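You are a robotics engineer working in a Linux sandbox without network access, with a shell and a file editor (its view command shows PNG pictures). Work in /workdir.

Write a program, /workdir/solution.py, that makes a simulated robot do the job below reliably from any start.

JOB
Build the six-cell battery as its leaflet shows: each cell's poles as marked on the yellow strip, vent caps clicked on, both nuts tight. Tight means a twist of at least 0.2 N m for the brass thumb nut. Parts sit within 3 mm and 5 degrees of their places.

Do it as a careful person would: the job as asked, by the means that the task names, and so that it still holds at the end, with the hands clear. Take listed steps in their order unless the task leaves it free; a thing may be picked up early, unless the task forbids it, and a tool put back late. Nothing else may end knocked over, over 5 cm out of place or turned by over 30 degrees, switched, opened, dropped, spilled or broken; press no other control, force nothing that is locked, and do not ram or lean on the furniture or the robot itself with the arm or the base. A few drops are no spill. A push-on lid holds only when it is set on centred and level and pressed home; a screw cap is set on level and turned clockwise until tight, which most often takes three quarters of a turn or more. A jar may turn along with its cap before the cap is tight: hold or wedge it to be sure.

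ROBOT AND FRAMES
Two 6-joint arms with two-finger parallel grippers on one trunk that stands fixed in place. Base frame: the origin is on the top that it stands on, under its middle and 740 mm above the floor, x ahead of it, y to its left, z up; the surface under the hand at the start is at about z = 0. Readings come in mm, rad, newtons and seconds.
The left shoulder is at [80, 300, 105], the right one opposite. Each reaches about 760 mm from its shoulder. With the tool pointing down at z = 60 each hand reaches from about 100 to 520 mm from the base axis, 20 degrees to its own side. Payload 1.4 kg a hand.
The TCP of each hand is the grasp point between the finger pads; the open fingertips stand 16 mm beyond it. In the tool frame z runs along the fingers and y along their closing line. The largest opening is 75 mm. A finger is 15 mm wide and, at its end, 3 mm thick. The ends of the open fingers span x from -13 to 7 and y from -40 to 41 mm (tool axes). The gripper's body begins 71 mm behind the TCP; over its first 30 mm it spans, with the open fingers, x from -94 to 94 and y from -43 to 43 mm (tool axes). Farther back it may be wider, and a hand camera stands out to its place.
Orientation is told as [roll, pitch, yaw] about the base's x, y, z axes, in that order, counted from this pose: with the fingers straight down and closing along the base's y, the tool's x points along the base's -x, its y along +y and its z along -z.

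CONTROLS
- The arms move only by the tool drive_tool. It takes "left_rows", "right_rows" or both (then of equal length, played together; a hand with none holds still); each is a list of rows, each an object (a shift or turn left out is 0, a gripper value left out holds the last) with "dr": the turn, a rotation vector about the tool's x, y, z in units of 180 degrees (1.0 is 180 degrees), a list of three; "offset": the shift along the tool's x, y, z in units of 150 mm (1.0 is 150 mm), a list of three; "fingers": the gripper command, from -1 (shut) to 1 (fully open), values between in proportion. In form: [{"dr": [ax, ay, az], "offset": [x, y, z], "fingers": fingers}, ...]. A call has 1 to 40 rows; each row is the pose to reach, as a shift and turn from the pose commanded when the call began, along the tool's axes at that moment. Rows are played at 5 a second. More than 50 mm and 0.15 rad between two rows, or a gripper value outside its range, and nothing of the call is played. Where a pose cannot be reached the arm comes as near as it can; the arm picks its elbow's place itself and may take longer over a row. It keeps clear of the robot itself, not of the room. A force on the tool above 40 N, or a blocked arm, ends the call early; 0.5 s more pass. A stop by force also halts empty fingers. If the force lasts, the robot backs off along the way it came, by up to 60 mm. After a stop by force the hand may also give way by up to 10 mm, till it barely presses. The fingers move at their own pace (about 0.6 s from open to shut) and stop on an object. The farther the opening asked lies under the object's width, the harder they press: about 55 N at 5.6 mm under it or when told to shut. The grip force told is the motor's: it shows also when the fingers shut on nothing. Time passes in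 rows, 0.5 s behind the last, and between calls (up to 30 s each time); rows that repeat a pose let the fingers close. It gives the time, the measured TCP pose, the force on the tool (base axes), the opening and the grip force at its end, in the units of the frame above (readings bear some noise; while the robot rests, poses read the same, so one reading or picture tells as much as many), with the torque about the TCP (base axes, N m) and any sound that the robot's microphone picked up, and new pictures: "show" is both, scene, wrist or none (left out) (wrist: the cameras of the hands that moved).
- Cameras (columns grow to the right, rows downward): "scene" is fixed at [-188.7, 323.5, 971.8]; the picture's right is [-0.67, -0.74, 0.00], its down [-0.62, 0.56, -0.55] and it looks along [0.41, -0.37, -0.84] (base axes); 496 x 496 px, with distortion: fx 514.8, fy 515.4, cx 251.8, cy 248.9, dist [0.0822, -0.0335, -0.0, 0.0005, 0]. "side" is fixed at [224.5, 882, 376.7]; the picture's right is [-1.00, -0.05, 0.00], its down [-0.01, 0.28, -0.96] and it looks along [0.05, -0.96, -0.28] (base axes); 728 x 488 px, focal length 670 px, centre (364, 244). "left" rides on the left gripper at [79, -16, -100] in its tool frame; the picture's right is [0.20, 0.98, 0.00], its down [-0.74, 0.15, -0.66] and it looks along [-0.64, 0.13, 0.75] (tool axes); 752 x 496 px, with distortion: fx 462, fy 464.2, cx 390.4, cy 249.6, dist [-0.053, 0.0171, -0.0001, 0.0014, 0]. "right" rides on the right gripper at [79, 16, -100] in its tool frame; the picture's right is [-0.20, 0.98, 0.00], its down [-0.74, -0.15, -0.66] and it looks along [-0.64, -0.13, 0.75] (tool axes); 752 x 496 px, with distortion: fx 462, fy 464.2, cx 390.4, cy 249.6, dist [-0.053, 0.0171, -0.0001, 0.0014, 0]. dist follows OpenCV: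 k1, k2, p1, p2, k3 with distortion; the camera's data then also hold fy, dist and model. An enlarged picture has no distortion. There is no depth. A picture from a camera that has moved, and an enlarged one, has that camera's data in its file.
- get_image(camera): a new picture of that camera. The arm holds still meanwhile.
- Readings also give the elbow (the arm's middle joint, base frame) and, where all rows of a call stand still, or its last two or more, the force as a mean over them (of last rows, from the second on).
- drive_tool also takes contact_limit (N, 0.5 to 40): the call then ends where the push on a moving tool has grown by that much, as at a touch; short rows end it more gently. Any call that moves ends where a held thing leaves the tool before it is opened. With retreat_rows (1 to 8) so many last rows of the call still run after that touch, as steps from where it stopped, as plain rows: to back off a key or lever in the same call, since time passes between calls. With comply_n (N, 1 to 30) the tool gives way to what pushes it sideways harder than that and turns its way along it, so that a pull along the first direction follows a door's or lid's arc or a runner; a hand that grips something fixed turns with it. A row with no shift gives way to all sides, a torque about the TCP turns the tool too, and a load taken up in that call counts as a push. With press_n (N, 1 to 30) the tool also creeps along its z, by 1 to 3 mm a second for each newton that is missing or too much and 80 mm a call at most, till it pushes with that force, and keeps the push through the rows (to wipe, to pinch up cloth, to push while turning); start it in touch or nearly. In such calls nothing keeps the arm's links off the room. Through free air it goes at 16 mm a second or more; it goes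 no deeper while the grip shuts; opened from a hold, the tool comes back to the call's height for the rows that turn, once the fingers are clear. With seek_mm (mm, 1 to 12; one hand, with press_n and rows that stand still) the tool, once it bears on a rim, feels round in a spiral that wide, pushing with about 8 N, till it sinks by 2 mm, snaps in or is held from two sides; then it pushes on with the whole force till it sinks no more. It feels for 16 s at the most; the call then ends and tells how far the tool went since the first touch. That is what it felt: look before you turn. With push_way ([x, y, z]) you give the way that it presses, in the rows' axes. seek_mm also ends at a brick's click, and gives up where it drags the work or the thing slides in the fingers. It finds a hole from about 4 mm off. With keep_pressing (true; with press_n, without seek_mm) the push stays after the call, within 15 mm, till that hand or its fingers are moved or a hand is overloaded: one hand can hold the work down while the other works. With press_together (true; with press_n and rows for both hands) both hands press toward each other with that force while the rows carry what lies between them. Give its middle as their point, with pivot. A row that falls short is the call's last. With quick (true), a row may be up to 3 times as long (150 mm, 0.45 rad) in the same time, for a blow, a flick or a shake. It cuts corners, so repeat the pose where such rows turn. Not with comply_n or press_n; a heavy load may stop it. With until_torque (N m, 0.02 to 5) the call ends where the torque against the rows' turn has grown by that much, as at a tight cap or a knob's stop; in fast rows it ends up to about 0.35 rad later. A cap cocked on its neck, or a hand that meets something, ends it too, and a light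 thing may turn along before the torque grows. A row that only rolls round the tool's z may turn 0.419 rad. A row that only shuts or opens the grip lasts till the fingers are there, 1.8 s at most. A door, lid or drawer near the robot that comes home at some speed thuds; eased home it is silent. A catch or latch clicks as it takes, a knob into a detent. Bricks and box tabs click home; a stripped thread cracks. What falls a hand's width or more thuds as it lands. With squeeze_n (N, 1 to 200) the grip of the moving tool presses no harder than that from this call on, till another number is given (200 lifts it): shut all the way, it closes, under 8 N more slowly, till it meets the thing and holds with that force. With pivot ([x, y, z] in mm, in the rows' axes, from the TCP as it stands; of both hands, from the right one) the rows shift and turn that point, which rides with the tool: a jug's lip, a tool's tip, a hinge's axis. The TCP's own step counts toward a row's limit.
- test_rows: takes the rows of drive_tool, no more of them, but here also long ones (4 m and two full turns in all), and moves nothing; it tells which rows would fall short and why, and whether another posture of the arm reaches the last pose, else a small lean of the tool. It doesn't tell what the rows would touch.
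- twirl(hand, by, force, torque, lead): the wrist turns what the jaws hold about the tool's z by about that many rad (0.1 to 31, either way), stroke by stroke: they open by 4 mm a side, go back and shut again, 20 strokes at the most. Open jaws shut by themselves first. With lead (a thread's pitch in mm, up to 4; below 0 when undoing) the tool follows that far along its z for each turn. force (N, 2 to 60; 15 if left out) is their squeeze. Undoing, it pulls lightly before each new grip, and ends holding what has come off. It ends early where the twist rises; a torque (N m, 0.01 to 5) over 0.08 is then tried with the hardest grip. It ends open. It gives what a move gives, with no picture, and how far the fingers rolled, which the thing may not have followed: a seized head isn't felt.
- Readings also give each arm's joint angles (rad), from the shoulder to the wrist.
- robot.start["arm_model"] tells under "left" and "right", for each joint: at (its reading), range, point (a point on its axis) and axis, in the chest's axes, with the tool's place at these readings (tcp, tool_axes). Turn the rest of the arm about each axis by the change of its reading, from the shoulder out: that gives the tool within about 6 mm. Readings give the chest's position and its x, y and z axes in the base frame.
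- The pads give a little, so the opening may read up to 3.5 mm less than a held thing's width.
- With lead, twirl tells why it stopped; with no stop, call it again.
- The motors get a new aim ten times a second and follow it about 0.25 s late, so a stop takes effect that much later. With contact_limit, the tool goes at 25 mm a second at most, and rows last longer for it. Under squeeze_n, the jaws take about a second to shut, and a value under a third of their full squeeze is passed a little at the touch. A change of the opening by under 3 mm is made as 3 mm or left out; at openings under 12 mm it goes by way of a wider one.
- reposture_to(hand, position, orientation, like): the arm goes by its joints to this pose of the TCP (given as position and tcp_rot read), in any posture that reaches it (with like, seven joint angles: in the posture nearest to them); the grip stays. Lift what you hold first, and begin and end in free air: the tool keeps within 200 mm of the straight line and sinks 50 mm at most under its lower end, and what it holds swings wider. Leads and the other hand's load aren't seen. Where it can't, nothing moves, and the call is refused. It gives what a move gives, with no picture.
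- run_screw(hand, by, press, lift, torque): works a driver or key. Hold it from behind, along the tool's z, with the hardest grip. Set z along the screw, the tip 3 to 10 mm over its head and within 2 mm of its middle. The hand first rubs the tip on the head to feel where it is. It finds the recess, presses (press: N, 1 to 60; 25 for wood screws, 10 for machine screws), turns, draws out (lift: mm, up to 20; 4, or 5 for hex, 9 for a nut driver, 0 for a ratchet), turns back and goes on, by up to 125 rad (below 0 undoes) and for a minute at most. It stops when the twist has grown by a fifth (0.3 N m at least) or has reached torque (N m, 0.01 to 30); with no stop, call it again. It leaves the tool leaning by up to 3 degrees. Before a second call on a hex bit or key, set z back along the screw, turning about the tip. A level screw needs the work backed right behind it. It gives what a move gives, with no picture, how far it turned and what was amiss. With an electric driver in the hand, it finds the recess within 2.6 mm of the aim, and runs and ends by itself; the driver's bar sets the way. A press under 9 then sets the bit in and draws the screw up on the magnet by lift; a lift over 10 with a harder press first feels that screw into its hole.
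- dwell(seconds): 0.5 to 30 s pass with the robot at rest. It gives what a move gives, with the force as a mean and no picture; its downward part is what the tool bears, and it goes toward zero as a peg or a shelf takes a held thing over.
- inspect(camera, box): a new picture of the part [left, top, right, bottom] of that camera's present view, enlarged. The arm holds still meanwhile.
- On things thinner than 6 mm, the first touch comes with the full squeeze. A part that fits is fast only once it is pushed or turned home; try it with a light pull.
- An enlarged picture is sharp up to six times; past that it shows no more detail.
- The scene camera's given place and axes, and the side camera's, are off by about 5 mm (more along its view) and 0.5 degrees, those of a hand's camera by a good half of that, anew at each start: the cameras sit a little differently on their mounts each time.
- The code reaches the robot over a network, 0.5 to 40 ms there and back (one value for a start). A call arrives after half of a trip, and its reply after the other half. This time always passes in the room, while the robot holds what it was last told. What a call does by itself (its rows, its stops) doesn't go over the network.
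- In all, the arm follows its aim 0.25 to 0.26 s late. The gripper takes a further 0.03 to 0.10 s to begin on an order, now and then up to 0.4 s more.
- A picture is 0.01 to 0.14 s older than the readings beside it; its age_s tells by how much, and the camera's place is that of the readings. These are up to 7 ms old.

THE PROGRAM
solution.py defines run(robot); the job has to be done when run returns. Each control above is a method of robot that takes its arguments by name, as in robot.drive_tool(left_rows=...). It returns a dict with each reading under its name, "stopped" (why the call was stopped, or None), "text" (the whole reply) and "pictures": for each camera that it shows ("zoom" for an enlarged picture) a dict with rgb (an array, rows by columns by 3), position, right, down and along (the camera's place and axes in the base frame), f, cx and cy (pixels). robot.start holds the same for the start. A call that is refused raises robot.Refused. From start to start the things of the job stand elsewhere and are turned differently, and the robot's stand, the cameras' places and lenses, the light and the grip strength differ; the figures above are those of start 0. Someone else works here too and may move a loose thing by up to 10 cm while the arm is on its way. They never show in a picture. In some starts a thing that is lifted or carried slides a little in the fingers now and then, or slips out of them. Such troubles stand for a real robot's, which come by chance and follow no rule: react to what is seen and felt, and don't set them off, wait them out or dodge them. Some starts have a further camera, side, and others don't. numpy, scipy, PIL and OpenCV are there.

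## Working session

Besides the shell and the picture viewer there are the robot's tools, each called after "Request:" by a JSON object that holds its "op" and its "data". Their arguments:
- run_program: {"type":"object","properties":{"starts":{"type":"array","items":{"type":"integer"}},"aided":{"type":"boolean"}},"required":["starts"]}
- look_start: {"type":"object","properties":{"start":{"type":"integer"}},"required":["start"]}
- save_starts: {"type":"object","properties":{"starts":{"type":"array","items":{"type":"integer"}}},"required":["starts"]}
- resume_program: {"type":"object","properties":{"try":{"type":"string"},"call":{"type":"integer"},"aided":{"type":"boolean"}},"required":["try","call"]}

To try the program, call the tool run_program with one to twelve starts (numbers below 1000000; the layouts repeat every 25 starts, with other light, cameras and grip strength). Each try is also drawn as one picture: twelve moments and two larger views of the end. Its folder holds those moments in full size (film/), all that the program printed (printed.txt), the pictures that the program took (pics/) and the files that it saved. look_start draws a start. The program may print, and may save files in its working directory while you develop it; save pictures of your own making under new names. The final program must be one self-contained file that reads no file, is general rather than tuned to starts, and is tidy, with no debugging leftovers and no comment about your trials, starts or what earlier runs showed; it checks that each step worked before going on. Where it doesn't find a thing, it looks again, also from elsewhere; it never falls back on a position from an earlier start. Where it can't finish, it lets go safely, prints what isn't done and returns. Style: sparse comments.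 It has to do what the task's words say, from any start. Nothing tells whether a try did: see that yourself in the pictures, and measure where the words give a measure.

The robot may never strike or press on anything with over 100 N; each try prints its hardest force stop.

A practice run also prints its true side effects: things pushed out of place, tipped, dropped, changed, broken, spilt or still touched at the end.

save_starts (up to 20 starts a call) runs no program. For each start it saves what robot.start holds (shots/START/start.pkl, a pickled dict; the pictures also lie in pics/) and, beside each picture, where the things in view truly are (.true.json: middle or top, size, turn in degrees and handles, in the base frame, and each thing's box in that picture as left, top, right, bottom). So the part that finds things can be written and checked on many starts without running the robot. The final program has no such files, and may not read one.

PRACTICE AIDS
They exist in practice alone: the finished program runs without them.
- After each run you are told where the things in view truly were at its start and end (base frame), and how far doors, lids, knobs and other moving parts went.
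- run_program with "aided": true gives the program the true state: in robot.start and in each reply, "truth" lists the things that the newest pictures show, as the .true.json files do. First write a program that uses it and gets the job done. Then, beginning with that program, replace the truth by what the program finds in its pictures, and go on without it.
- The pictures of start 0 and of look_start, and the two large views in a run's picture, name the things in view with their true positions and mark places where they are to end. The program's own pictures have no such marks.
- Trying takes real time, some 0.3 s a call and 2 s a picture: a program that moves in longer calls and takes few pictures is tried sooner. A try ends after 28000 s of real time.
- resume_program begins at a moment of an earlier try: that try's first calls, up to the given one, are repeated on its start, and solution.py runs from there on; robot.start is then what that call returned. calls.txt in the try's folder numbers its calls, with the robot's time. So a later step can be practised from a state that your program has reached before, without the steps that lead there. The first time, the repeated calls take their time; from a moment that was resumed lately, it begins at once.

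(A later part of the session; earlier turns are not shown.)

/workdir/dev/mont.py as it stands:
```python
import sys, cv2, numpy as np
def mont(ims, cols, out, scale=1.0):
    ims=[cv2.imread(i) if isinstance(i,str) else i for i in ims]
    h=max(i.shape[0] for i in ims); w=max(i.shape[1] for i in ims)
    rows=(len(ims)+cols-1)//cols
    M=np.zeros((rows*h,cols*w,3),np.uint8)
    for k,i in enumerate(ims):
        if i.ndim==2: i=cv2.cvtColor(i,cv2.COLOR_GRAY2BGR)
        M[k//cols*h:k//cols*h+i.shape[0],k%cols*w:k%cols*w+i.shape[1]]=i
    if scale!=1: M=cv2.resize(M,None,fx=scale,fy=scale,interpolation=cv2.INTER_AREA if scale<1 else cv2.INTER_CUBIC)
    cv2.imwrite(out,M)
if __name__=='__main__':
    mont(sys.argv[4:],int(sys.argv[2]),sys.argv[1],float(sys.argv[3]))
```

```bash
cd /workdir; grep -h "choose\|^ADV" runs/044_start170/log.txt | awk '/^ADV/{print last; print} {last=$0}' | grep choose | sed -n '10,22p' | cut -c1-130; grep -n "FALLEN" src/*.py | head; awk '/RECOVER 441/{f=1} f{print; n++} n>75{exit}' runs/044_start173/log.txt | grep -v "settle" | cut -c1-160 | head -30;  awk '/RECOVER 551/{f=1} f{print; n++} n>25{exit}' runs/044_start173/log.txt | cut -c1-160
```

```text
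  choose 257-257 3.5s cost 2.8 left cap at [  92. -132.] -> ['vent cap 1', 'vent cap 2', 'vent cap 3', 'vent cap 4', 'vent cap 5',
  choose 284-284 3.6s cost 3.3 right cap at [ 387. -417.] -> ['vent cap 2', 'vent cap 3', 'vent cap 4', 'vent cap 5', 'vent cap 6'
  choose 311-311 3.0s cost 2.6 right cap at [ 338. -432.] -> ['vent cap 2', 'vent cap 3', 'vent cap 4', 'vent cap 6']
  choose 335-335 2.0s cost 2.8 right cap at [ 343. -391.] -> ['vent cap 2', 'vent cap 4', 'vent cap 6']
  choose 361-361 1.7s cost 3.1 right cap at [ 266. -255.] -> ['vent cap 2', 'vent cap 4']
  choose 388-388 0.8s cost 6.5 right cap at [ 416. -137.] -> ['vent cap 2']
  choose 407-407 6.2s cost 18.2 right cap at [132. -57.] -> [('a free spot', 228.0, 38.0, 90)]
  choose 411-411 4.8s cost 18.2 right cap at [146. -66.] -> [('a free spot', 208.0, -73.0, 90)]
  choose 429-429 10.5s cost -6.1 right cap at [205. -74.] -> [('a free spot', 217.0, 41.0, 20)]
  choose 449-449 0.8s cost 2.9 right cap at [215.  42.] -> ['vent cap 2']
  choose 453-453 30.4s cost 73.3 right cap at [216.  43.] -> [('a free spot', 210.0, -80.0, 180)]
  choose 471-471 30.2s cost 76.2 right cap at [209. -82.] -> [('a free spot', 210.0, -80.0, 180)]
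  choose 489-489 41.8s cost 79.2 right cap at [209. -82.] -> [('a free spot', 210.0, -80.0, 180)]
src/60_world.py:13:FALLEN = dict(cell=([X, -X, Y, -Y], [90]), cap=([Y], [90, 180]), nut=([Y], [47, 90, 180]), link=([X], [90, 180]), cover=([X], [120]))
src/60_world.py:17:    return [SHAPES[kind].laid(axis, deg) for deg in angles for axis in FALLEN[kind][0][:4 if deg else 1]]
src/60_world.py:209:                upset = kind in FALLEN and kind in self.missing() and self.upset(place)
src/60_world.py:251:            lying = kind in FALLEN and lean(rest) > 0
src/60_world.py:268:            groups += [([rest], 0, False, 2) for rest in tipped(kind, FALLEN[kind][1])]
src/85_plan.py:186:                for deg in ([0] if upright else FALLEN[kind][1]) for tilt in tilts for axis in FALLEN[kind][0][:4 if deg or tilt else 1]]
src/90_job.py:452:        self.part, self.whole = part, set(FALLEN) - set(world.missing())
RECOVER 441 732.7 [('right', array([ 347., -147.,  192.]), 0.0)]
   forget link [ 346.91 -142.64  168.33]
   look 445 W car=81 cov=86 cel=82 cel=90 cap=62 cap=63
   found link [ 393. -118.] z 7 up [-0.  1. -0.] 0.81 call 447
   look 447 W car=85 cel=61 cov=81 cel=71 cel=69 cel=84 cel!0 cap=57 cap=53 cap=43 lin=81
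   look 449 W car=72 cov=86 cel=83 cel=83 cel=82 cel=73 lin=82 cel=80 cap=77 cap=93 nut!26
ADVANCE 449 t=744 cpu=147 done 12 things 21
  choose 449-449 0.7s cost 4.3 right link at [ 328. -542.] -> ['link 1-2', 'link 3-4', 'link 5-6']
   look 451 W lin=70 lin=53
   look 453 W lin=70
  hold 455-455 0.0s w 13.0 q [-0.51  0.54  1.6   1.08 -0.23  1.06]
   look 457 W lin=74
  take 449-457 3.6s w 13.0 in hand [-3.18  0.04 24.87] [ 0.26  0.   -0.97]
   look 459 W car=86 cov=80 lin=50 cel=69 cel=72 cel!0 cel=65
   look 461 W car=84 cov=83 cel=66 cel=79 lin=48 cel=68
   look 464 W car=88 cov=88 cel=69 cel=83 lin=51 cel=66
   look 467 W car=86 cov=88 cel=72 cel=84 cel=71 lin=51
  insert 461-467 1.1s link 3-4 True off [1.12 0.44 0.29 0.1 ] rel [-0.89  0.68  0.44] F [2.3 0.7 1.7] q [ 0.16  0.09  1.79  1.2   0.26 -1.6 ]
   look 471 W car=88 cov=83 cel=68 cel=87 lin=58 cel=69
  check 470-472 0.5s link 3-4 off [1.06 0.54 0.29 0.12] rel [-0.88 -0.58  0.54]
ADVANCE 472 t=782 cpu=154 done 13 things 21
  choose 472-472 0.9s cost 4.7 right link at [  49. -516.] -> ['link 1-2', 'link 5-6']
   look 474 W lin=75 nut!13
   look 476 W lin=79
  hold 482-482 0.0s w 13.0 q [-1.63 -0.34  2.5   0.59 -0.08 -0.17]
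   look 484 W lin=66
  take 472-484 1.2s w 13.0 in hand [ 5.16  0.02 23.  ] [-0.34 -0.   -0.94]
   look 486 W car=86 cov=90 cel=72 lin=75 cel=86 cap=64 cap=63
   look 488 W car!0 cov=83 cel=75 cel=76 lin=78 cap=55
   look 492 W car!0 cov=82 cel=75 cel=72 lin=74 cap=54
RECOVER 551 919.8 [('right', array([ 395., -121.,   38.]), 28.1)]
   look 553 W car=68 cel=73 cel=66 cel=44 lin=86 cov=73 cap!0
ADVANCE 553 t=922 cpu=184 done 15 things 20
   look 554 S car=87 cel=75 cel=70 cel=71 cel=69 cel=75 cov=77 cel=75 lin=87 lin=91 lin=82 nut=85 cap=80 cap=76 cap=74 cap=78 cap=73 cap=82 lin!0 lea!98
  choose 554-554 0.5s none
  choose 554-554 1.7s cost 26.0 right link at [ 399. -127.] -> [('a free spot', 213.0, 11.0, 90)]
  choose 554-554 0.3s none
   look 556 W car!31 cel=56 cel!0 cov=70 cel!0 cel=77 lin=63 lin=57
   forget cover [ 462.16 -122.67   -0.06]
   look 558 W car!33 cov!26 cel!0 lin!39
Trying again: the link is not under the hand
RECOVER 558 935.5 [('right', array([ 396., -121.,   38.]), 28.1)]
   look 560 W car=68 cel=70 cel=77 cel=51 lin=87 cap!0 lin=89 cov!30 cov=63
   found cover [ 463. -124.] z 19 up [-0. -0.  1.] 0.86 call 563
   found link [221.  19.] z 11 up [-0.  0.  1.] 0.86 call 563
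   found nut [ 34. -91.] z 8 up [0. 0. 1.] 0.92 call 563
   look 563 W car=66 cel=86 lin=82 cel!0 nut=93 lin=74 cov=86 lin=52 nut=92
ADVANCE 563 t=955 cpu=201 done 15 things 22
   look 564 S car=86 cel=86 cel=79 cel=80 cel=74 cel=86 cel=63 lin=93 lin=89 nut=91 cap=79 cap=75 cap=78 cap=79 lin!0 lea=98
  choose 564-564 0.6s cost 4.5 left link at [221.  19.] -> ['link 2-3', 'link 4-5']
   look 566 W car=75 cel=62 cov=57 cel!0 lin=84 lin=82 cel!0 lin=84
   look 568 W car=77 cel!68 cel!0 lin=83
   settle 568 1 [-2.5  0.2 -0.4  0.   0.6 -0.1] -> [-0.6 -1.   0.  -0.3  0.2  0. ] True
   settle 570 1 [-0.7  0.5 -1.5  0.2  0.3 -0. ] -> [-0.6 -0.1  0.8 -0.1 -0.1 -0.4] True
  hold 572-572 0.0s w 13.0 q [-0.85  0.05  2.24  0.5  -0.5  -0.81]
   look 574 W car=72 cel=75 lin=62
```

```bash
cd /workdir; cat src/20_shapes.py | sed -n '1,260p'
```

```text
# ---------------------------------------------------------------- the parts' shapes (mm)

WOOD, BLUE, THREAD, RED, BLACK, CREAM, STEEL, ORANGE, COPPER, YELLOW, BRASS, CLEAR, DARK, PAPER, FINGER, GLOSS = range(16)

PITCH, FLOOR, RIM, STUD, STUD_TOP = 42.0, 7.6, 45.5, 143.0, 143.0
LID, COLLAR, NOZZLE, POST_TOP, POST = 90.0, 93.0, 96.3, 105.0, 17.5
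LINK_TOP, PLATE = 23.0, 5.0


class Shape:
    """A part's solids, and sample points on the edges that show in a picture."""

    def __init__(self, step):
        self.step, self.boxes, self.rods, self.edges = step, [], [], []

    def _add(self, P, along, n1, n2, radius, inner, outer, hint):
        rows = [np.broadcast_to(np.asarray(v, float), P.shape) for v in (along, n1, n2, hint)]
        self.edges.append(np.c_[P, *rows, np.tile([radius, inner, outer], (len(P), 1))])

    def _dots(self, a, b):
        a, b = np.asarray(a, float), np.asarray(b, float)
        n = max(1, round(norm(b - a) / self.step))
        return a + ((np.arange(n) + 0.5) / n)[:, None] * (b - a), unit(b - a)

    def corner(self, a, b, n1, n2, stuff, radius=0.0):
        self._add(*self._dots(a, b), n1, n2, radius, stuff, -1, np.add(n1, n2))

    def border(self, a, b, face, inner, outer, outward):
        self._add(*self._dots(a, b), face, face, 0, inner, outer, outward)

    def solid(self, lo, hi, stuff):
        self.boxes.append(np.r_[np.minimum(lo, hi), np.maximum(lo, hi), stuff])

    def box(self, lo, hi, stuff, radius=0.0, without=(), solid=True):
        """without: outward normals of the faces that lie against something and have no edges."""
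        ends = np.array([np.minimum(lo, hi) + radius, np.maximum(lo, hi) - radius])
        if solid:
            self.solid(ends[0] - 0.5 * radius, ends[1] + 0.5 * radius, stuff)
        for k in range(3):
            i, j = (k + 1) % 3, (k + 2) % 3
            for si, sj in ((0, 0), (0, 1), (1, 0), (1, 1)):
                n1, n2 = np.eye(3)[i] * (2 * si - 1), np.eye(3)[j] * (2 * sj - 1)
                if not any(n1 @ w > 0.5 or n2 @ w > 0.5 for w in without):
                    e = ends.copy()
                    e[:, i], e[:, j] = ends[si, i], ends[sj, j]
                    self.corner(e[0], e[1], n1, n2, stuff, radius)

    def _round(self, r, face):
        n = int(np.clip(2 * np.pi * r / self.step * 1.5, 8, 36))
        u = np.roll(np.abs(face), 1)
        t = np.arange(n)[:, None] * 2 * np.pi / n
        out = np.cos(t) * u + np.sin(t) * np.cross(face, u)
        return out, np.cross(face, out)

    def disc(self, centre, r, face, inner, outer, hole=False):
        out, along = self._round(r, face)
        self._add(centre + r * out, along, face, face, 0, inner, outer, -out if hole else out)

    def rim(self, centre, r, face, stuff, radius=0.0):
        out, along = self._round(r, face)
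        self._add(centre + (r - radius) * out - radius * face, along, face, out, radius, stuff, -1, face + out)

    def rod(self, x, y, z0, z1, r, stuff, sides=True):
        self.rods.append([x, y, z0, z1, r, stuff])
        for s in (-1, 1) if sides else ():
            self._add(*self._dots((x, y, z0), (x, y, z1)), 0, 0, s * r, stuff, -1, 0)

    def done(self, key):
        self.key = np.array(key, float)
        self.boxes = np.array(self.boxes, np.float32).reshape(-1, 7)
        self.rods = np.array(self.rods, np.float32).reshape(-1, 6)
        self.edges = np.vstack(self.edges)
        r = self.rods
        self.hull = np.vstack([self.boxes[:, :6], np.c_[r[:, :2] - r[:, 4:5], r[:, 2], r[:, :2] + r[:, 4:5], r[:, 3]]])
        self.lo, self.hi = self.hull[:, :3].min(0), self.hull[:, 3:].max(0)
        self.middle, self.size = (self.lo + self.hi) / 2, norm(self.hi - self.lo) / 2
        self.bulk, fine = self.lattice(27), self.lattice(max(13.5, self.size / 8))
        self.skin = fine[(np.minimum(fine - self.lo, self.hi - fine) < 0.1).any(1)]
        return self

    def lattice(self, step):
        return np.stack(np.meshgrid(*(np.linspace(a, b, 2 + int((b - a) / step)) for a, b in zip(self.lo, self.hi))), -1).reshape(-1, 3)

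    def laid(self, axis, deg):
        """The pose of the part when tipped about a level axis, over the origin and touching the table."""
        R, rims = turn(axis * deg * DEG), self.edges[self.edges[:, 12:15].any(1)]
        return pose(np.r_[-R[:2] @ self.middle, (rims[:, 15] - rims[:, :3] @ R[2]).max()], R) if deg else np.eye(4)

    def cast(self, eye, rays, shrink=0.25):
        """How far along each ray the part is first hit, and the stuff there."""
        eye, d = eye.astype(np.float32), rays.astype(np.float32) + np.float32(1e-9)
        b, r = self.boxes, self.rods
        near, far = np.float32(0), np.float32(np.inf)
        for k in range(3):
            t0, t1 = (b[:, k] + shrink - eye[k]) / d[:, k, None], (b[:, k + 3] - shrink - eye[k]) / d[:, k, None]
            near, far = np.maximum(near, np.minimum(t0, t1)), np.minimum(far, np.maximum(t0, t1))
        hits = np.where(near < far, near, np.inf)
        e = eye[:2] - r[:, :2]
        a = (d[:, :2] ** 2).sum(1)[:, None]
        mid = -(d[:, :2] @ e.T) / a
        off = d[:, :1] * e[:, 1] - d[:, 1:2] * e[:, 0]
        half = np.sqrt(np.maximum(a * (r[:, 4] - shrink) ** 2 - off ** 2, 0)) / a
        t0, t1 = (r[:, 2] + shrink - eye[2]) / d[:, 2:], (r[:, 3] - shrink - eye[2]) / d[:, 2:]
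        near, far = np.maximum(mid - half, np.minimum(t0, t1)), np.minimum(mid + half, np.maximum(t0, t1))
        hits = np.c_[hits, np.where((near < far) & (near > 0), near, np.inf)]
        return hits.min(1), np.r_[b[:, 6], r[:, 5]].astype(int)[hits.argmin(1)]

    def outline(self, eye):
        """Edge points that face the eye: place, direction, way out, stuff inside and outside (-1: behind)."""
        E = self.edges
        P, along, n1, n2, hint, radius = E[:, :3], E[:, 3:6], E[:, 6:9], E[:, 9:12], E[:, 12:15], E[:, 15]
        view = unit(P - eye)
        out = unit(np.cross(along, view))
        side = ~hint.any(1)
        out *= np.where(side, np.sign(radius), np.where((out * hint).sum(1) < 0, -1, 1))[:, None]
        f1, f2 = (n1 * view).sum(1) < 0, (n2 * view).sum(1) < 0
        inner, outer = E[:, 16].astype(int), E[:, 17].astype(int)
        crease = f1 & f2 & (outer < 0)
        keep = (f1 | f2 | side) & ~(crease & (radius > 0.6)) & (norm(np.cross(along, view)) > 0.15)
        keep &= (outer < 0) | ((n1 * view).sum(1) < -0.2)
        P = P + np.abs(radius)[:, None] * np.where(crease[:, None], unit(hint), out)
        return P[keep], along[keep], out[keep], inner[keep], np.where(crease, inner, outer)[keep]


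def cell_shape():
    s = Shape(3.0)
    s.box((-16, -26, 0), (16, 26, 78), CREAM, 1.5, [Z])
    s.box((-16, -10, 78), (16, 10, LID), CREAM, 0.5, [Y, -Y, -Z])
    s.rod(0, 0, LID, NOZZLE - 2, 4.5, CREAM, False)
    s.rod(0, 0, LID, NOZZLE, 3.0, CREAM, False)
    s.disc((0, 0, NOZZLE), 2.5, Z, DARK, CREAM)
    for k, stuff in ((-1, RED), (1, BLACK)):
        s.box((-16, 10 * k, 78), (16, 26 * k, LID), stuff, 0.5, [-k * Y, -Z])
        s.border((-16, 10 * k, LID), (16, 10 * k, LID), Z, stuff, CREAM, -k * Y)
        s.border((-16, 26 * k, 78.2), (16, 26 * k, 78.2), k * Y, stuff, CREAM, -Z)
        for j in (-1, 1):
            s.border((16 * j, 10 * k, 78), (16 * j, 10 * k, LID), j * X, stuff, CREAM, -k * Y)
            s.border((16 * j, 10 * k, 78.2), (16 * j, 26 * k, 78.2), j * X, stuff, CREAM, -Z)
        s.rod(0, POST * k, LID, COLLAR, 6, stuff, False)
        s.rod(0, POST * k, COLLAR, 100.5, 3.5, STEEL)
        s.rod(0, POST * k, 100.5, POST_TOP, 2.2, STEEL, False)
        s.rim((0, POST * k, POST_TOP), 2, Z, STEEL)
    return s.done((0, -18, 88))


def carrier_shape():
    s = Shape(5.0)
    half, wide = 126.4, 31.4
    s.box((-156, -40, 1.5), (156, 40, FLOOR), BLUE, 0.5, [-Z])
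    s.box((-half, -wide, FLOOR), (half, wide, RIM), BLUE, 0, [-Z], False)
    for k in (-1, 1):
        s.solid((-half, wide * k, FLOOR), (half, 26.6 * k, 42.5), BLUE)
        s.solid((-half, wide * k, FLOOR), (half, 30 * k, RIM - 0.5), BLUE)
        s.rod(STUD * k, 0, 12, STUD_TOP - 15, 2.9, STEEL)
    for i in range(7):
        x = (i - 3) * PITCH
        s.solid((max(x - 4.4, -half), -27, FLOOR), (min(x + 4.4, half), 27, 42.5), BLUE)
    for i in range(6):
        x = (i - 2.5) * PITCH
        for k in (-1, 1):
            s.corner((x + 16.6 * k, -23, 41.5), (x + 16.6 * k, 23, 41.5), -k * X, Z, BLUE)
            s.corner((x - 13, 26.6 * k, 41.5), (x + 13, 26.6 * k, 41.5), -k * Y, Z, BLUE)
    s.step = 1.1
    for k in (-1, 1):
        s.rod(STUD * k, 0, STUD_TOP - 15, STUD_TOP - 2, 2.9, THREAD)
        s.rim((STUD * k, 0, STUD_TOP), 1.8, Z, THREAD)
    return s.done((0, 0, 25))


def link_shape():
    s = Shape(1.5)
    s.box((-29, -7, 0), (29, 7, 3.7), COPPER)
    s.box((-11.9, -6.9, 2.5), (11.9, 6.9, LINK_TOP), ORANGE, 1.5, [-Z])
    for k in (-1, 1):
        s.disc((PITCH / 2 * k, 0, 3.7), 4.3, Z, COPPER, -2, hole=True)
        s.disc((PITCH / 2 * k, 0, 0), 4.3, -Z, COPPER, -2, hole=True)
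    return s.done((0, 0, 12))


def cap_shape():
    s = Shape(1.2)
    s.rod(0, 0, 5, 14.5, 7.9, YELLOW)
    s.rod(0, 0, 0, 15.7, 7.5, YELLOW, False)
    s.rim((0, 0, 16.1), 7.9, Z, YELLOW, 1.6)
    s.rim((0, 0, 0), 7.5, -Z, YELLOW)
    s.disc((0, 0, 16.1), 0.9, Z, DARK, YELLOW)
    s.disc((0, 0, 0), 4.7, -Z, YELLOW, YELLOW, hole=True)
    return s.done((0, 0, 9))


def nut_shape():
    s = Shape(1.5)
    s.rod(0, 0, 6.6, 15.4, 12.7, BRASS)
    s.rod(0, 0, 0, 7, 6.75, BRASS, False)
    s.rim((0, 0, 16), 12.45, Z, GLOSS)
    s.rim((0, 0, 6.3), 12.7, -Z, BRASS)
    s.rim((0, 0, 0.7), 6.75, -Z, BRASS)
    s.step = 3.0
    s.disc((0, 0, 16), 3.3, Z, DARK, GLOSS)
    s.disc((0, 0, 0), 3.1, -Z, DARK, BRASS)
    return s.done((0, 0, 11))


def cover_shape():
    s = Shape(3.0)
    s.box((-49.8, -7.5, 24), (49.8, 7.5, 40), BLACK, 2.0)
    for k in (-1, 1):
        s.box((36.2 * k, -7.4, PLATE - 1), (49.8 * k, 7.4, 25), BLACK, 1.0, [Z, -Z])
        s.disc((STUD * k, 0, PLATE), 4.2, Z, CLEAR, -2, hole=True)
    s.step = 7.0
    s.box((-156, -28, 0), (156, 28, PLATE), CLEAR)
    return s.done((0, 0, 27))


def leaflet_shape():
    s = Shape(10.0)
    s.box((0, -215.5, 0), (2, 215.5, 305), PAPER)
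    s.done((0, 0, 152))
    s.hull[0, 3] = s.hi[0] = 90  # its prop
    return s


SHAPES = dict(carrier=carrier_shape(), cell=cell_shape(), cap=cap_shape(), link=link_shape(),
              cover=cover_shape(), nut=nut_shape(), leaflet=leaflet_shape())

# One finger, y counted from its inner face: the outline that its camera sees, and two convex pieces that hold it.
FINGER_LINE = np.array([(6.2, 22.5, -47.6), (6.1, 7.7, -11.5), (5.9, 2.6, 16), (5.9, 0.1, 16), (-4.9, 0.1, 16),
                        (-17.3, 0.15, 2.5), (-51.9, 2.4, -36.1)])
FINGER_PIECES = [np.array([(6, 0, 16), (6, 2.7, 16), (-5, 0, 16), (-5, 2.7, 16), (6, 0, -12), (6, 7.8, -12), (-30, 0, -12),
                           (-30, 3, -12)]),
                 np.array([(6, 0, -11), (6, 7.7, -11), (-30, 0, -11), (6, 23, -48), (6, 0, -48), (-62, 1, -48), (6, 25, -80),
                           (6, 0, -80), (-80, 1, -70), (-60, 20, -70)])]


def finger_shape(opening):
    s = Shape(1.5)
    s.solid((0, 0, -200), (1, 1, -199), BLACK)
    for side in (-1, 1):
        line = (FINGER_LINE + (0, opening / 2, 0)) * (1, side, 1)
        for a, b, out in zip(line, line[1:], (Y * side, Y * side, Z, -X, -X, -X)):
            s.border(a, b, unit(X - Z), FINGER, WOOD, out)
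    return s.done((0, 0, 0))


def lowest_tip(T, opening):
    """The height of the fingers' lowest point, by pose of the tool."""
    up, P = T[..., 2, :3], np.vstack([FINGER_LINE, (-12, 1.5, 16)])
    return T[..., 2, 3] + (up[..., ::2] @ P[:, ::2].T - abs(up[..., 1:2]) * (P[:, 1] + np.expand_dims(opening, -1) / 2)).min(-1)


def camera_mount(side):
    R = np.array([[0.2029, -0.7386, -0.6429], [0.9792, 0.153, 0.1332], [0, -0.6565, 0.7543]])
    return pose((78.65, -16.35 * side, -99.7), square(np.diag([1, side, 1]) @ R @ np.diag([side, 1, 1])))


def beads(*stops):
    """Balls (x, y, z, radius) strung closely along a line of such balls."""
    stops = np.array(stops, float)
```

```bash
cd /workdir; export OMP_NUM_THREADS=1; cat dev/vs.py | head -20; python3 dev/vs.py 044_start173 2 0.9 553-560; awk '/RECOVER 600/{f=1} f{print; n++} n>70{exit}' runs/044_start173/log.txt | cut -c1-150 | grep -v settle | head -60
```

```text
import sys,glob,cv2
sys.path.insert(0,'/workdir/dev')
from mont import mont
d=glob.glob('/workdir/runs/'+sys.argv[1])[0]; fs=[]
for a in sys.argv[4:]:
    if '-' in a:
        lo,hi=map(int,a.split('-')); fs+=[f for f in sorted(glob.glob(d+'/v*.jpg')) if lo<=int(f[-8:-4])<=hi]
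    else: fs.append(d+'/v%04d.jpg'%int(a))
mont([cv2.imread(f) for f in fs],int(sys.argv[2]),'/workdir/dev/m1.png',float(sys.argv[3]))
RECOVER 600 1019.6 [('right', array([ 394., -122.,   38.]), 24.8)]
   look 602 W car=67 cel=79 cel=74 cel=63 lin=85 lin!0 cap!0 cov=64 cov!37
   look 604 W car=80 cel=72 cel=73 cel=78 cel=77 cel=85 cel=80 lin=82 lin=86 lin=80 cov!16 cov=86 cov=49 cov!15 cov=87 cov!38 lin!30 lin!14 lin!21 lin
   found cover [ 462. -122.] z 20 up [-0. -0.  1.] 0.87 call 606
   look 606 W car=74 cel=78 cel=80 cel=83 lin=95 cel=74 cel=72 lin=83 lin=78 lin=86 cov!22 cov=87 nut!27
   look 608 W car=90 cov=89 cel=87 cel=82 cel=79 cel=76 cel=70 lin=84 lin=81 lin=81
   look 609 S car=80 cel=60 cel=71 cel=64 cel=74 cel=70 cov=90 cel=76 lin=89 lin=81 lin=81 lin=87 nut=90 cap=76 cap=75 cap=69 cap=74 cap=77 cap=77 lea
   look 611 W nut=93
   look 613 W car=83 cov=92 cel=83 cel=83 cel=64 cel!51 lin=77 cel=57 lin=76 lin=83
   look 615 W nut=76
   found link [ 394. -117.] z 7 up [ 0.  1. -0.] 0.79 call 617
   look 617 W car=80 cov=97 cel=78 cel=71 lin=76 lin=82 cap=77 nut=82 lin=79
ADVANCE 617 t=1099 cpu=268 done 16 things 22
   look 618 S car=89 cel=57 cel=71 cel=69 cel=73 cel=65 cov=80 cel=75 lin=90 lin=84 lin=82 lin=86 nut=87 cap=80 cap=76 cap=70 cap=77 cap=78 cap=77 lin
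  choose 618-618 0.4s none
  choose 618-618 1.8s cost 22.6 right link at [ 399. -127.] -> [('a free spot', 211.0, 14.0, 90)]
  choose 618-618 0.3s none
   look 620 W car!32 cel=59 cel!0 cov=73 cel!0 cel=79 lin=64 lin=57
   forget cover [ 462.27 -122.83   -0.  ]
   forget link [ 398.33 -127.64    7.  ]
   look 622 W car!36 cov!22 cel!0 lin!36
Trying again: the link is not under the hand
RECOVER 622 1117.5 [('right', array([ 395., -121.,   37.]), 28.1)]
   look 624 W car=68 cel=65 cel=69 cel=48 lin=81 lin!0 cap!0 cov=71 cov!54 cov!28
   found cover [ 463. -123.] z 20 up [-0. -0.  1.] 0.82 call 626
   look 626 W car=71 cel=79 cel=74 cel=43 cel=68 lin=66 cel=62 lin=90 lin=87 cel!0 cov=82 lin=72 lin=62
   look 628 W car=76 cov=84 cel=83 cel=67 cel=79 cel!54 cel=75 lin=80 lin=74 cel!0 lin!31 lin=85
   look 630 W car=67 cov=83 cel=53 cel=60 cel=62 lin=57 lin=69 lin=75 nut=88 cap=79 lin=69
   look 631 S car=81 cel=55 cel=62 cov=79 cel=63 cel=72 cel=72 cel!65 lin=91 lin=77 lin!76 nut=89 cap=75 cap=71 cap=72 cap!0
   look 633 W car=79 cov=88 cel=63 cel=71 cel=76 cel=79 cel=88 cel=86 lin=82 lin=85 lin!43 lin!34 lin!11 lin!23
   look 635 W car=71 cov=90 cel=80 cel=80 cel=78 lin=94 cel=71 cel=74 lin=82 lin=82 lin!22
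   look 637 W nut=77
   look 639 W nut=92
   look 641 W car=85 cov=89 cel=78 cel=77 cel=75 cel!66 lin=80 lin=80 cel!0 cel!0 lin!8
   look 642 S car=77 cel=54 cel=57 cel=65 cel=64 cel=66 cov=90 cel=72 lin=91 lin=72 lin=92 lin=89 nut=85 cap=79 cap=74 cap=71 cap=81 cap=78 cap=75 lea
   look 643 S car=55 cel=71 cel=72 cel=82 nut=92 lin!14
   look 645 W car=66 cov=97 cel=69 cel=83 lin=76 cel=86 cel=90 cel!0 lin=47 lin=43 lin!0 lin=72 lin!60 lin!0
   look 648 W car=72 cel=86 cel=77 cel!0 lin=91 cel!0 nut=63 nut=86 cap!0 lin!44
   look 650 W 
   look 652 W car=76 cov=93 cel=80 cel=85 cel=79 cel=87 cel=84 lin=93 lin=81 lin=90 lin!24
ADVANCE 652 t=1252 cpu=352 done 16 things 21
   look 653 S car=85 cel=66 cel=73 cel=84 cel=69 cel=60 cel=90 lin=88 lin=82 nut=91 lin=89 cap=74 cap=77 cap!98
   found link [ 393. -118.] z 7 up [ 0.  1. -0.] 0.81 call 656
   look 656 W car=79 cov=99 cel=82 cel=76 lin=78 cap=79 nut=86 lin=80 lin=81
  choose 656-656 0.4s none
  choose 656-656 1.6s cost 21.3 right link at [ 398. -128.] -> [('a free spot', 211.0, 14.0, 90)]
  choose 656-656 0.3s none
   look 658 W car!36 cel=62 cel!0 cov=76 cel!0 cel=84 lin=68 lin=55
   forget cover [ 462.12 -122.71   -0.  ]
   look 660 W car!30 cov!23 cel!0 lin!38
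Trying again: the link is not under the hand
RECOVER 660 1282.5 [('right', array([ 395., -122.,   38.]), 28.1)]
   look 662 W car=67 cel=77 cel=64 cel!53 lin=79 lin!0 cap!0 cov=69 cov!32 cov!22
   found cover [ 462. -123.] z 20 up [-0. -0.  1.] 0.91 call 664
   look 664 W car=81 cel=79 cel=77 cel=86 cel=80 lin=84 lin=90 lin=84 lin=91 lin=95 cov=91
ADVANCE 664 t=1302 cpu=372 done 16 things 22
   look 665 S car=85 cel=58 cel=70 cel=61 cel=73 cel=66 cov=86 cel=73 lin=91 lin=80 lin=82 lin=87 nut=85 cap=81 cap=77 cap=71 cap=81 cap=79 cap=80 lin
  choose 665-665 0.4s none
  choose 665-665 1.6s cost 23.1 right link at [ 398. -127.] -> [('a free spot', 211.0, 23.0, 90)]
  choose 665-665 0.3s none
```

View /workdir/dev/m1.png

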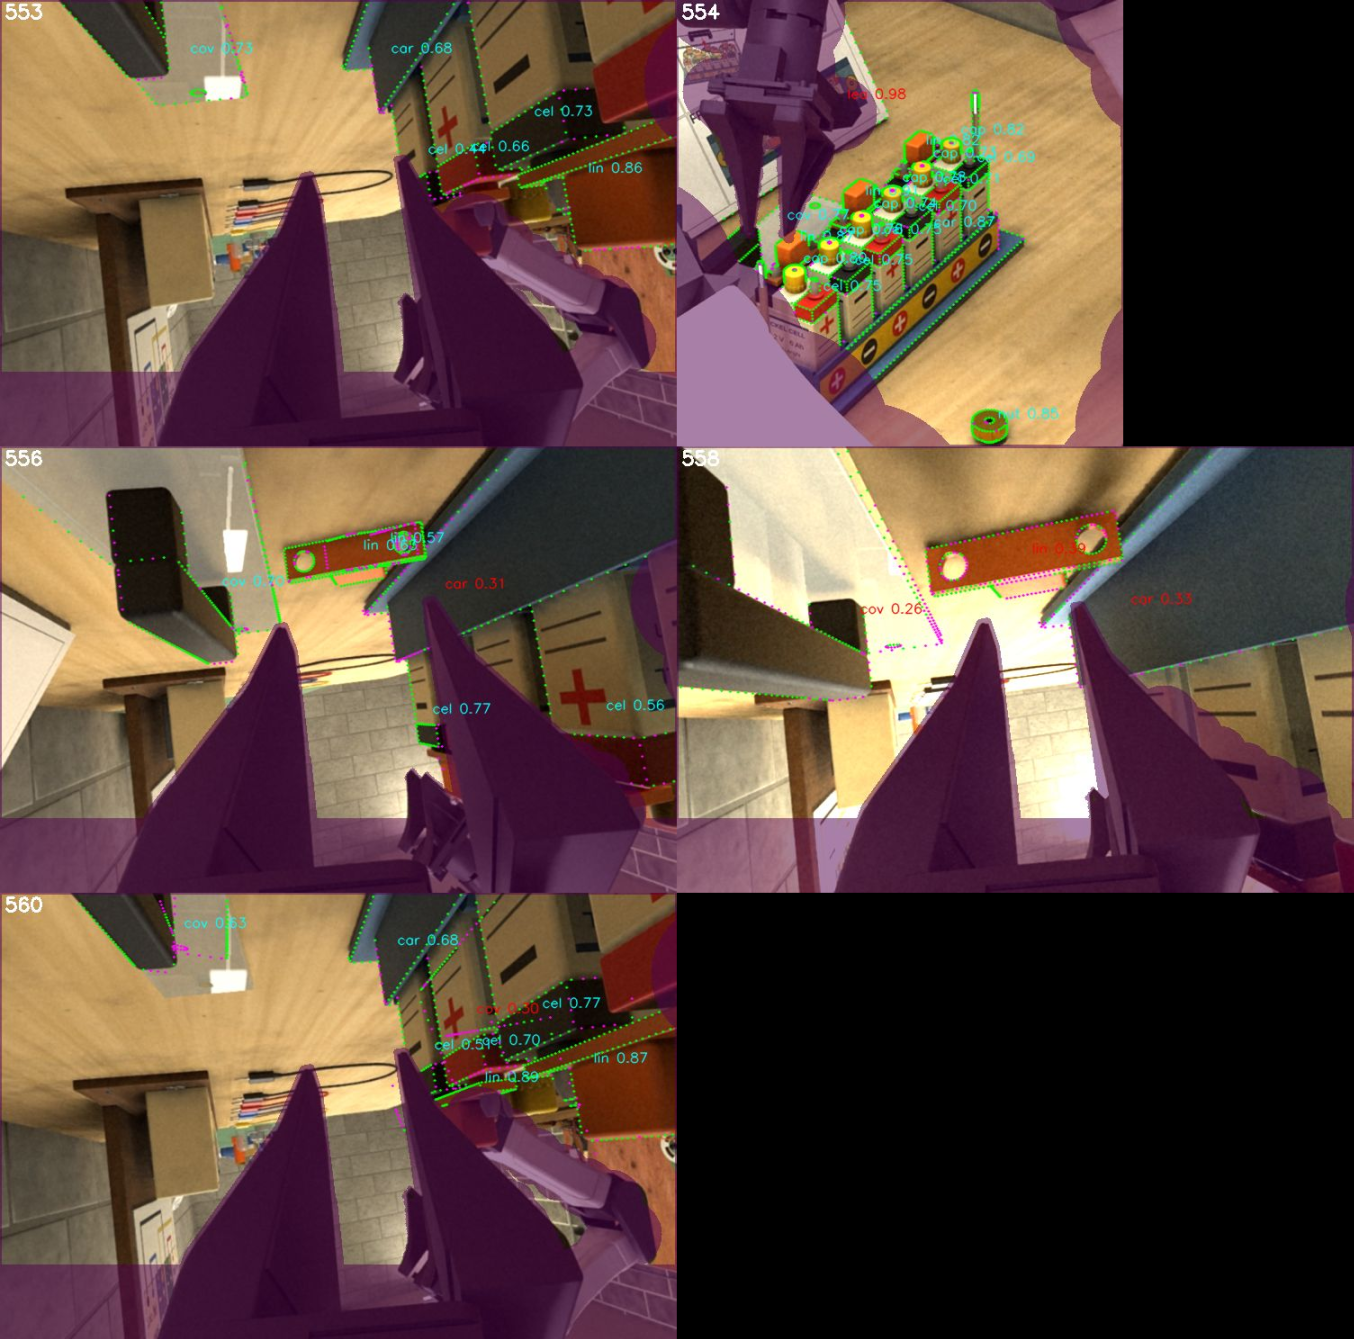

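```bash
cd /workdir; cat src/30_view.py | sed -n '1,150p'; grep -n "def look" -A48 src/80_rig.py
```

```text
# ---------------------------------------------------------------- pictures

TABLE_RGB = np.array([200.0, 160, 100])
# Colours of each stuff once the table reads TABLE_RGB: log red/green, log green/blue, log brightness, and their spreads.
COLOURS = {
    WOOD: [(.215, .45, 0, .03, .06, .3)],
    BLUE: [(-.27, -.19, -.8, .09, .08, .45)],
    THREAD: [(.18, .26, -.8, .07, .08, .3), (.08, .13, -.3, .08, .09, .45)],
    RED: [(1.17, .22, -.45, .2, .13, .3), (.7, .12, -.25, .15, .08, .25), (.98, .38, -1.05, .13, .09, .2)],
    BLACK: [(.05, .08, -1.1, .05, .06, .33), (.17, .28, -1.3, .06, .1, .27)],
    CREAM: [(.07, .23, .2, .035, .05, .25), (.17, .39, -.1, .04, .06, .3), (.21, .46, -.8, .04, .06, .2)],
    STEEL: [(.08, .13, -.3, .08, .09, .45), (.2, .33, -.45, .06, .06, .25)],
    ORANGE: [(.76, 1.0, -.35, .07, .22, .3), (.58, .52, -.2, .07, .1, .25), (.87, .92, -1.1, .09, .14, .2)],
    COPPER: [(.6, .62, -.6, .1, .16, .3), (.37, .42, -.3, .06, .07, .35), (.75, .78, -1.2, .07, .1, .2)],
    YELLOW: [(.25, 1.6, -.2, .055, .3, .32), (.12, .9, .15, .035, .1, .15), (.35, 1.6, -.7, .05, .28, .25)],
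    BRASS: [(.35, 1.1, -.8, .08, .22, .4), (.24, .95, .1, .06, .13, .25), (.48, 1.45, -.65, .05, .18, .28)],
    CLEAR: [(.1, .22, 0, .04, .06, .3)],
    DARK: [(.15, .3, -1.4, .2, .4, .45)],
    PAPER: [(.03, .06, .2, .035, .05, .25)],
    FINGER: [(.13, .25, -1.15, .07, .12, .25)],
    GLOSS: [(.24, .95, .1, .06, .2, .25), (.05, .3, .45, .07, .25, .12), (.35, 1.1, -.8, .08, .22, .4), (.48, 1.45, -.65, .05, .18, .28)],
}


def tint(rgb):
    v = np.log(rgb + 10.0)
    return np.stack([v[..., 0] - v[..., 1], v[..., 1] - v[..., 2], np.log((rgb.mean(-1) + 10) / 163)], -1)


def colour_table():
    shades = tint(np.indices((64, 64, 80)).reshape(3, -1).T[:, ::-1] * 4 + 2.0).astype(np.float32)
    table = np.zeros((len(COLOURS), len(shades)), np.float32)
    for stuff, blobs in COLOURS.items():
        for blob in np.array(blobs, np.float32):
            far = (((shades - blob[:3]) / blob[3:]) ** 2).sum(1)
            table[stuff] = np.maximum(table[stuff], 1 / (1 + (far / 7) ** 3))
    return table, shades[:, 2].copy()


LIKENESS, BRIGHTNESS = colour_table()
SHADE = np.array([blobs[0][2] for blobs in COLOURS.values()], np.float32)


def table_colour(px, before):
    """The table's colour among these pixels; the earlier value where too little of it shows."""
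    t = tint(px * (TABLE_RGB / before))
    near = (abs(t[:, 0] - 0.22) < 0.06) & (abs(t[:, 1] - 0.47) < 0.12) & (t[:, 2] > -0.8)
    return np.median(px[near], 0) if near.sum() >= 300 else before


class View:
    """A picture without distortion, its colours levelled by the table's."""

    def __init__(self, shot, fixed=False):
        rgb, self.fixed = np.ascontiguousarray(shot['rgb']), fixed
        self.given = pose(shot['position'], square(np.c_[shot['right'], shot['down'], shot['along']]))
        self.focal = np.array([shot['f'], shot.get('fy', shot['f'])])
        self.centre = np.array([shot['cx'], shot['cy']]) - 0.5
        self.size = np.array(rgb.shape[1::-1])
        self.clear = np.ones(rgb.shape[:2], np.uint8)
        if shot.get('dist') is not None:
            K = np.c_[np.r_[np.diag(self.focal), [[0, 0]]], np.r_[self.centre, 1]]
            grid = cv2.initUndistortRectifyMap(K, np.array(shot['dist'], float), None, K, rgb.shape[1::-1], cv2.CV_32F)
            rgb = cv2.remap(rgb, *grid, cv2.INTER_CUBIC, borderMode=cv2.BORDER_REPLICATE)
            self.clear = cv2.remap(self.clear, *grid, cv2.INTER_NEAREST)
        self.clear[[0, 1, -2, -1]] = self.clear[:, [0, 1, -2, -1]] = 0
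        self.rgb = cv2.GaussianBlur(rgb.astype(np.float32), (0, 0), 0.7)

    def level(self, before, unhidden):
        uv = np.mgrid[:self.size[0]:6, :self.size[1]:6].T
        rays, eye = self.rays(uv) @ self.given[:3, :3].T, self.given[:3, 3]
        bare = (rays[..., 2] < -0.15) & (self.at(unhidden, uv) > 0)
        px = self.at(self.rgb, uv[bare])
        if before is None:
            # Between the arms, the commonest warm colour is the table's.
            amid = px[(abs((eye - rays[bare] * eye[2] / rays[bare][:, 2:])[:, :2] - (260, 0)) < (290, 440)).all(1)]
            t = tint(amid := amid[::1 + len(amid) // 600] if len(amid) > 20 else px[::20])
            warm = t[:, 0] + t[:, 1] >= np.percentile(t[:, 0] + t[:, 1], 75) - 0.12
            alike = (abs(t[warm, None] - t[warm]) < (0.03, 0.06, 0.5)).all(-1)
            before = table_colour(px, np.median(amid[warm][alike[alike.sum(1).argmax()]], 0))
        self.wood = table_colour(px, before)
        self.rgb *= np.float32(TABLE_RGB / self.wood)
        c = np.minimum(self.rgb * 0.25, [79, 63, 63]).astype(np.int32)
        self.code = (c[..., 2] * 64 + c[..., 1]) * 80 + c[..., 0]

    def pixels(self, P):
        return P[..., :2] / np.maximum(P[..., 2:], 1) * self.focal + self.centre

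    def rays(self, uv):
        x = (uv - self.centre) / self.focal
        return unit(np.concatenate([x, np.ones_like(x[..., :1])], -1))

    def at(self, layer, uv):
        u = np.clip(uv[..., 0] + 0.5, 0, self.size[0] - 1).astype(np.int32)
        v = np.clip(uv[..., 1] + 0.5, 0, self.size[1] - 1).astype(np.int32)
        return layer[v, u]

    def like(self, stuff):
        return LIKENESS[stuff][self.code]

    def hide(self, P, margin=0, layer=None):
        """Takes the outline of these points (camera frame) out of the picture."""
        P = P[P[:, 2] > 8]
        if len(P) > 2:
            hull = cv2.convexHull(np.clip(self.pixels(P), -5000, 5000).astype(np.int32))
            layer = self.clear if layer is None else layer
            cv2.fillConvexPoly(layer, hull, 0)
            if margin:
                cv2.polylines(layer, [hull], True, 0, 2 * margin)

    def hide_balls(self, P, radii):
        for (u, v), z, r in zip(self.pixels(P), P[:, 2], radii):
            if z > 60 and abs(u) + abs(v) < 9000:
                cv2.circle(self.clear, (int(u), int(v)), int(r * self.focal[0] / z), 0, -1)

    def spots(self, weight, least):
        """Middles and areas of the patches where the weight is high."""
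        _, _, stats, middles = cv2.connectedComponentsWithStats(np.uint8(weight > 0.5) & self.clear)
        big = np.nonzero(stats[1:, 4] >= least)[0] + 1
        return middles[big], stats[big, 4]


# ---------------------------------------------------------------- fitting a shape to a picture

RANDOM = np.random.default_rng(0).standard_normal((1500, 6))


class Outline:
    """The edge points of a part that a camera can see. T and the others' poses are in the camera's frame."""

    def __init__(self, view, shape, T, others, most=260, cut=True):
        eye = inv(T)[:3, 3]
        P, along, out, inner, outer = shape.outline(eye)
        self.whole = len(P)
        Pc = move(T, P)
        keep = np.nonzero((Pc[:, 2] > 25) & (view.at(view.clear, view.pixels(Pc)) >= cut))[0]
        if len(keep) > 2 * most:
            keep = keep[np.argsort(RANDOM[keep % 1500, 0])[:2 * most]]
        P, along, out, inner, outer, Pc = (a[keep] for a in (P, along, out, inner, outer, Pc))
        far = norm(Pc)
        gap = np.maximum(2 * far / view.focal[0], 0.5)[:, None] * (out @ T[:3, :3].T)
        rays = unit(np.r_[Pc, Pc + gap])
        depth, stuff = shape.cast(eye, rays @ T[:3, :3])
        hidden = depth[:len(P)] < far - 1.5
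        for other, To in others:
            middle = move(To, other.middle)
            if (norm(np.cross(rays, middle)) < other.size).any():
                d, s = other.cast(inv(To)[:3, 3], rays @ To[:3, :3], 0)
160:    def look(self, arm, *wanted, most=7, seek=True):
161-        return self.take_in(self.picture(arm), arm.camera, wanted, most, seek)
162-
163-    def overlook(self, points, *wanted, detail=1.15, seek=True):
164-        """Looks at these points through the scene camera, in enlarged parts of about that many pixels a millimetre."""
165-        frame, good = self.frames['scene'], []
166-        frame.clear[2:-2, 2:-2] = 1
167-        self.hide_robot(frame, self.scene.T)
168-        P = move(inv(self.scene.T), points)
169-        uv = frame.pixels(P)
170-        left = frame.at(frame.clear, uv) > 0
171-        while left.sum() > len(points) // 100:
172-            half = frame.size / 2 * min(1, frame.focal[0] / np.median(P[left, 2]) / detail)
173-            middles = np.clip(np.r_[uv[left][::1 + left.sum() // 300], [uv[left].mean(0)]][::-1], half, frame.size - half)
174-            inside = (abs(uv - middles[:, None]) < half - 0.1 * half * (abs(middles[:, None] - frame.size / 2) < frame.size / 2 - half - 1)).all(-1) & left
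175-            best = inside.sum(1).argmax()
176-            if not inside[best].any():
177-                break
178-            view = self.picture(box=[int(v) for v in np.r_[middles[best] - half, middles[best] + half]])
179-            good += self.take_in(view, self.scene.guess, wanted, 30, seek)
180-            left &= ~inside[best]
181-        return good
182-
183-    def view_from_above(self, arms, points, weights, facing=None, wanted=()):
184-        """Takes the best free hand over these points for a look; returns which of them it was to show."""
185-        options = [(worth * (1 - 0.15 * (abs(arm.q - arm.rest).max() < 0.1)), arm, q, shows) for arm in arms if not arm.held
186-                   for worth, q, shows in self.space.vantages(arm, self.frames[arm.name], points, weights, facing)]
187-        for _, arm, q, shows in sorted(options, key=lambda option: -option[0]):
188-            try:
189-                self.space.route(arm, q)
190-            except Trouble:
191-                continue
192-            arm.opening = 40.0
193-            self.travel(arm, q)
194-            arm.perched = [q, *arm.perched[:8]]
195-            self.look(arm, *wanted, most=10)
196-            return shows
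197-        return np.ones(len(points), bool)
198-
199-    def wake(self):
200-        """Lifts both hands clear, and finds how their cameras sit by the fingers in view."""
201-        for arm in self.arms:
202-            up = np.clip(arm.chain.solve(pose(25 * Z) @ arm.chain.tool(arm.q))[0], arm.chain.low + 0.03, arm.chain.high - 0.03)
203-            self.glide(arm, [up, np.r_[up[0], -0.1, 1.45, 1.3, 0, up[5]]])
204-            for opening, q in ((62.0, np.r_[0, -0.3, 1.6, 1.3, 0, 0]), (40.0, PARK)):
205-                arm.opening = opening
206-                self.glide(arm, [q])
207-                view, guess, blur = self.picture(arm, fingers=True), arm.mount.guess().inv(), spread(0.1, 0.05)
208-                view.clear[412:] = 0
```

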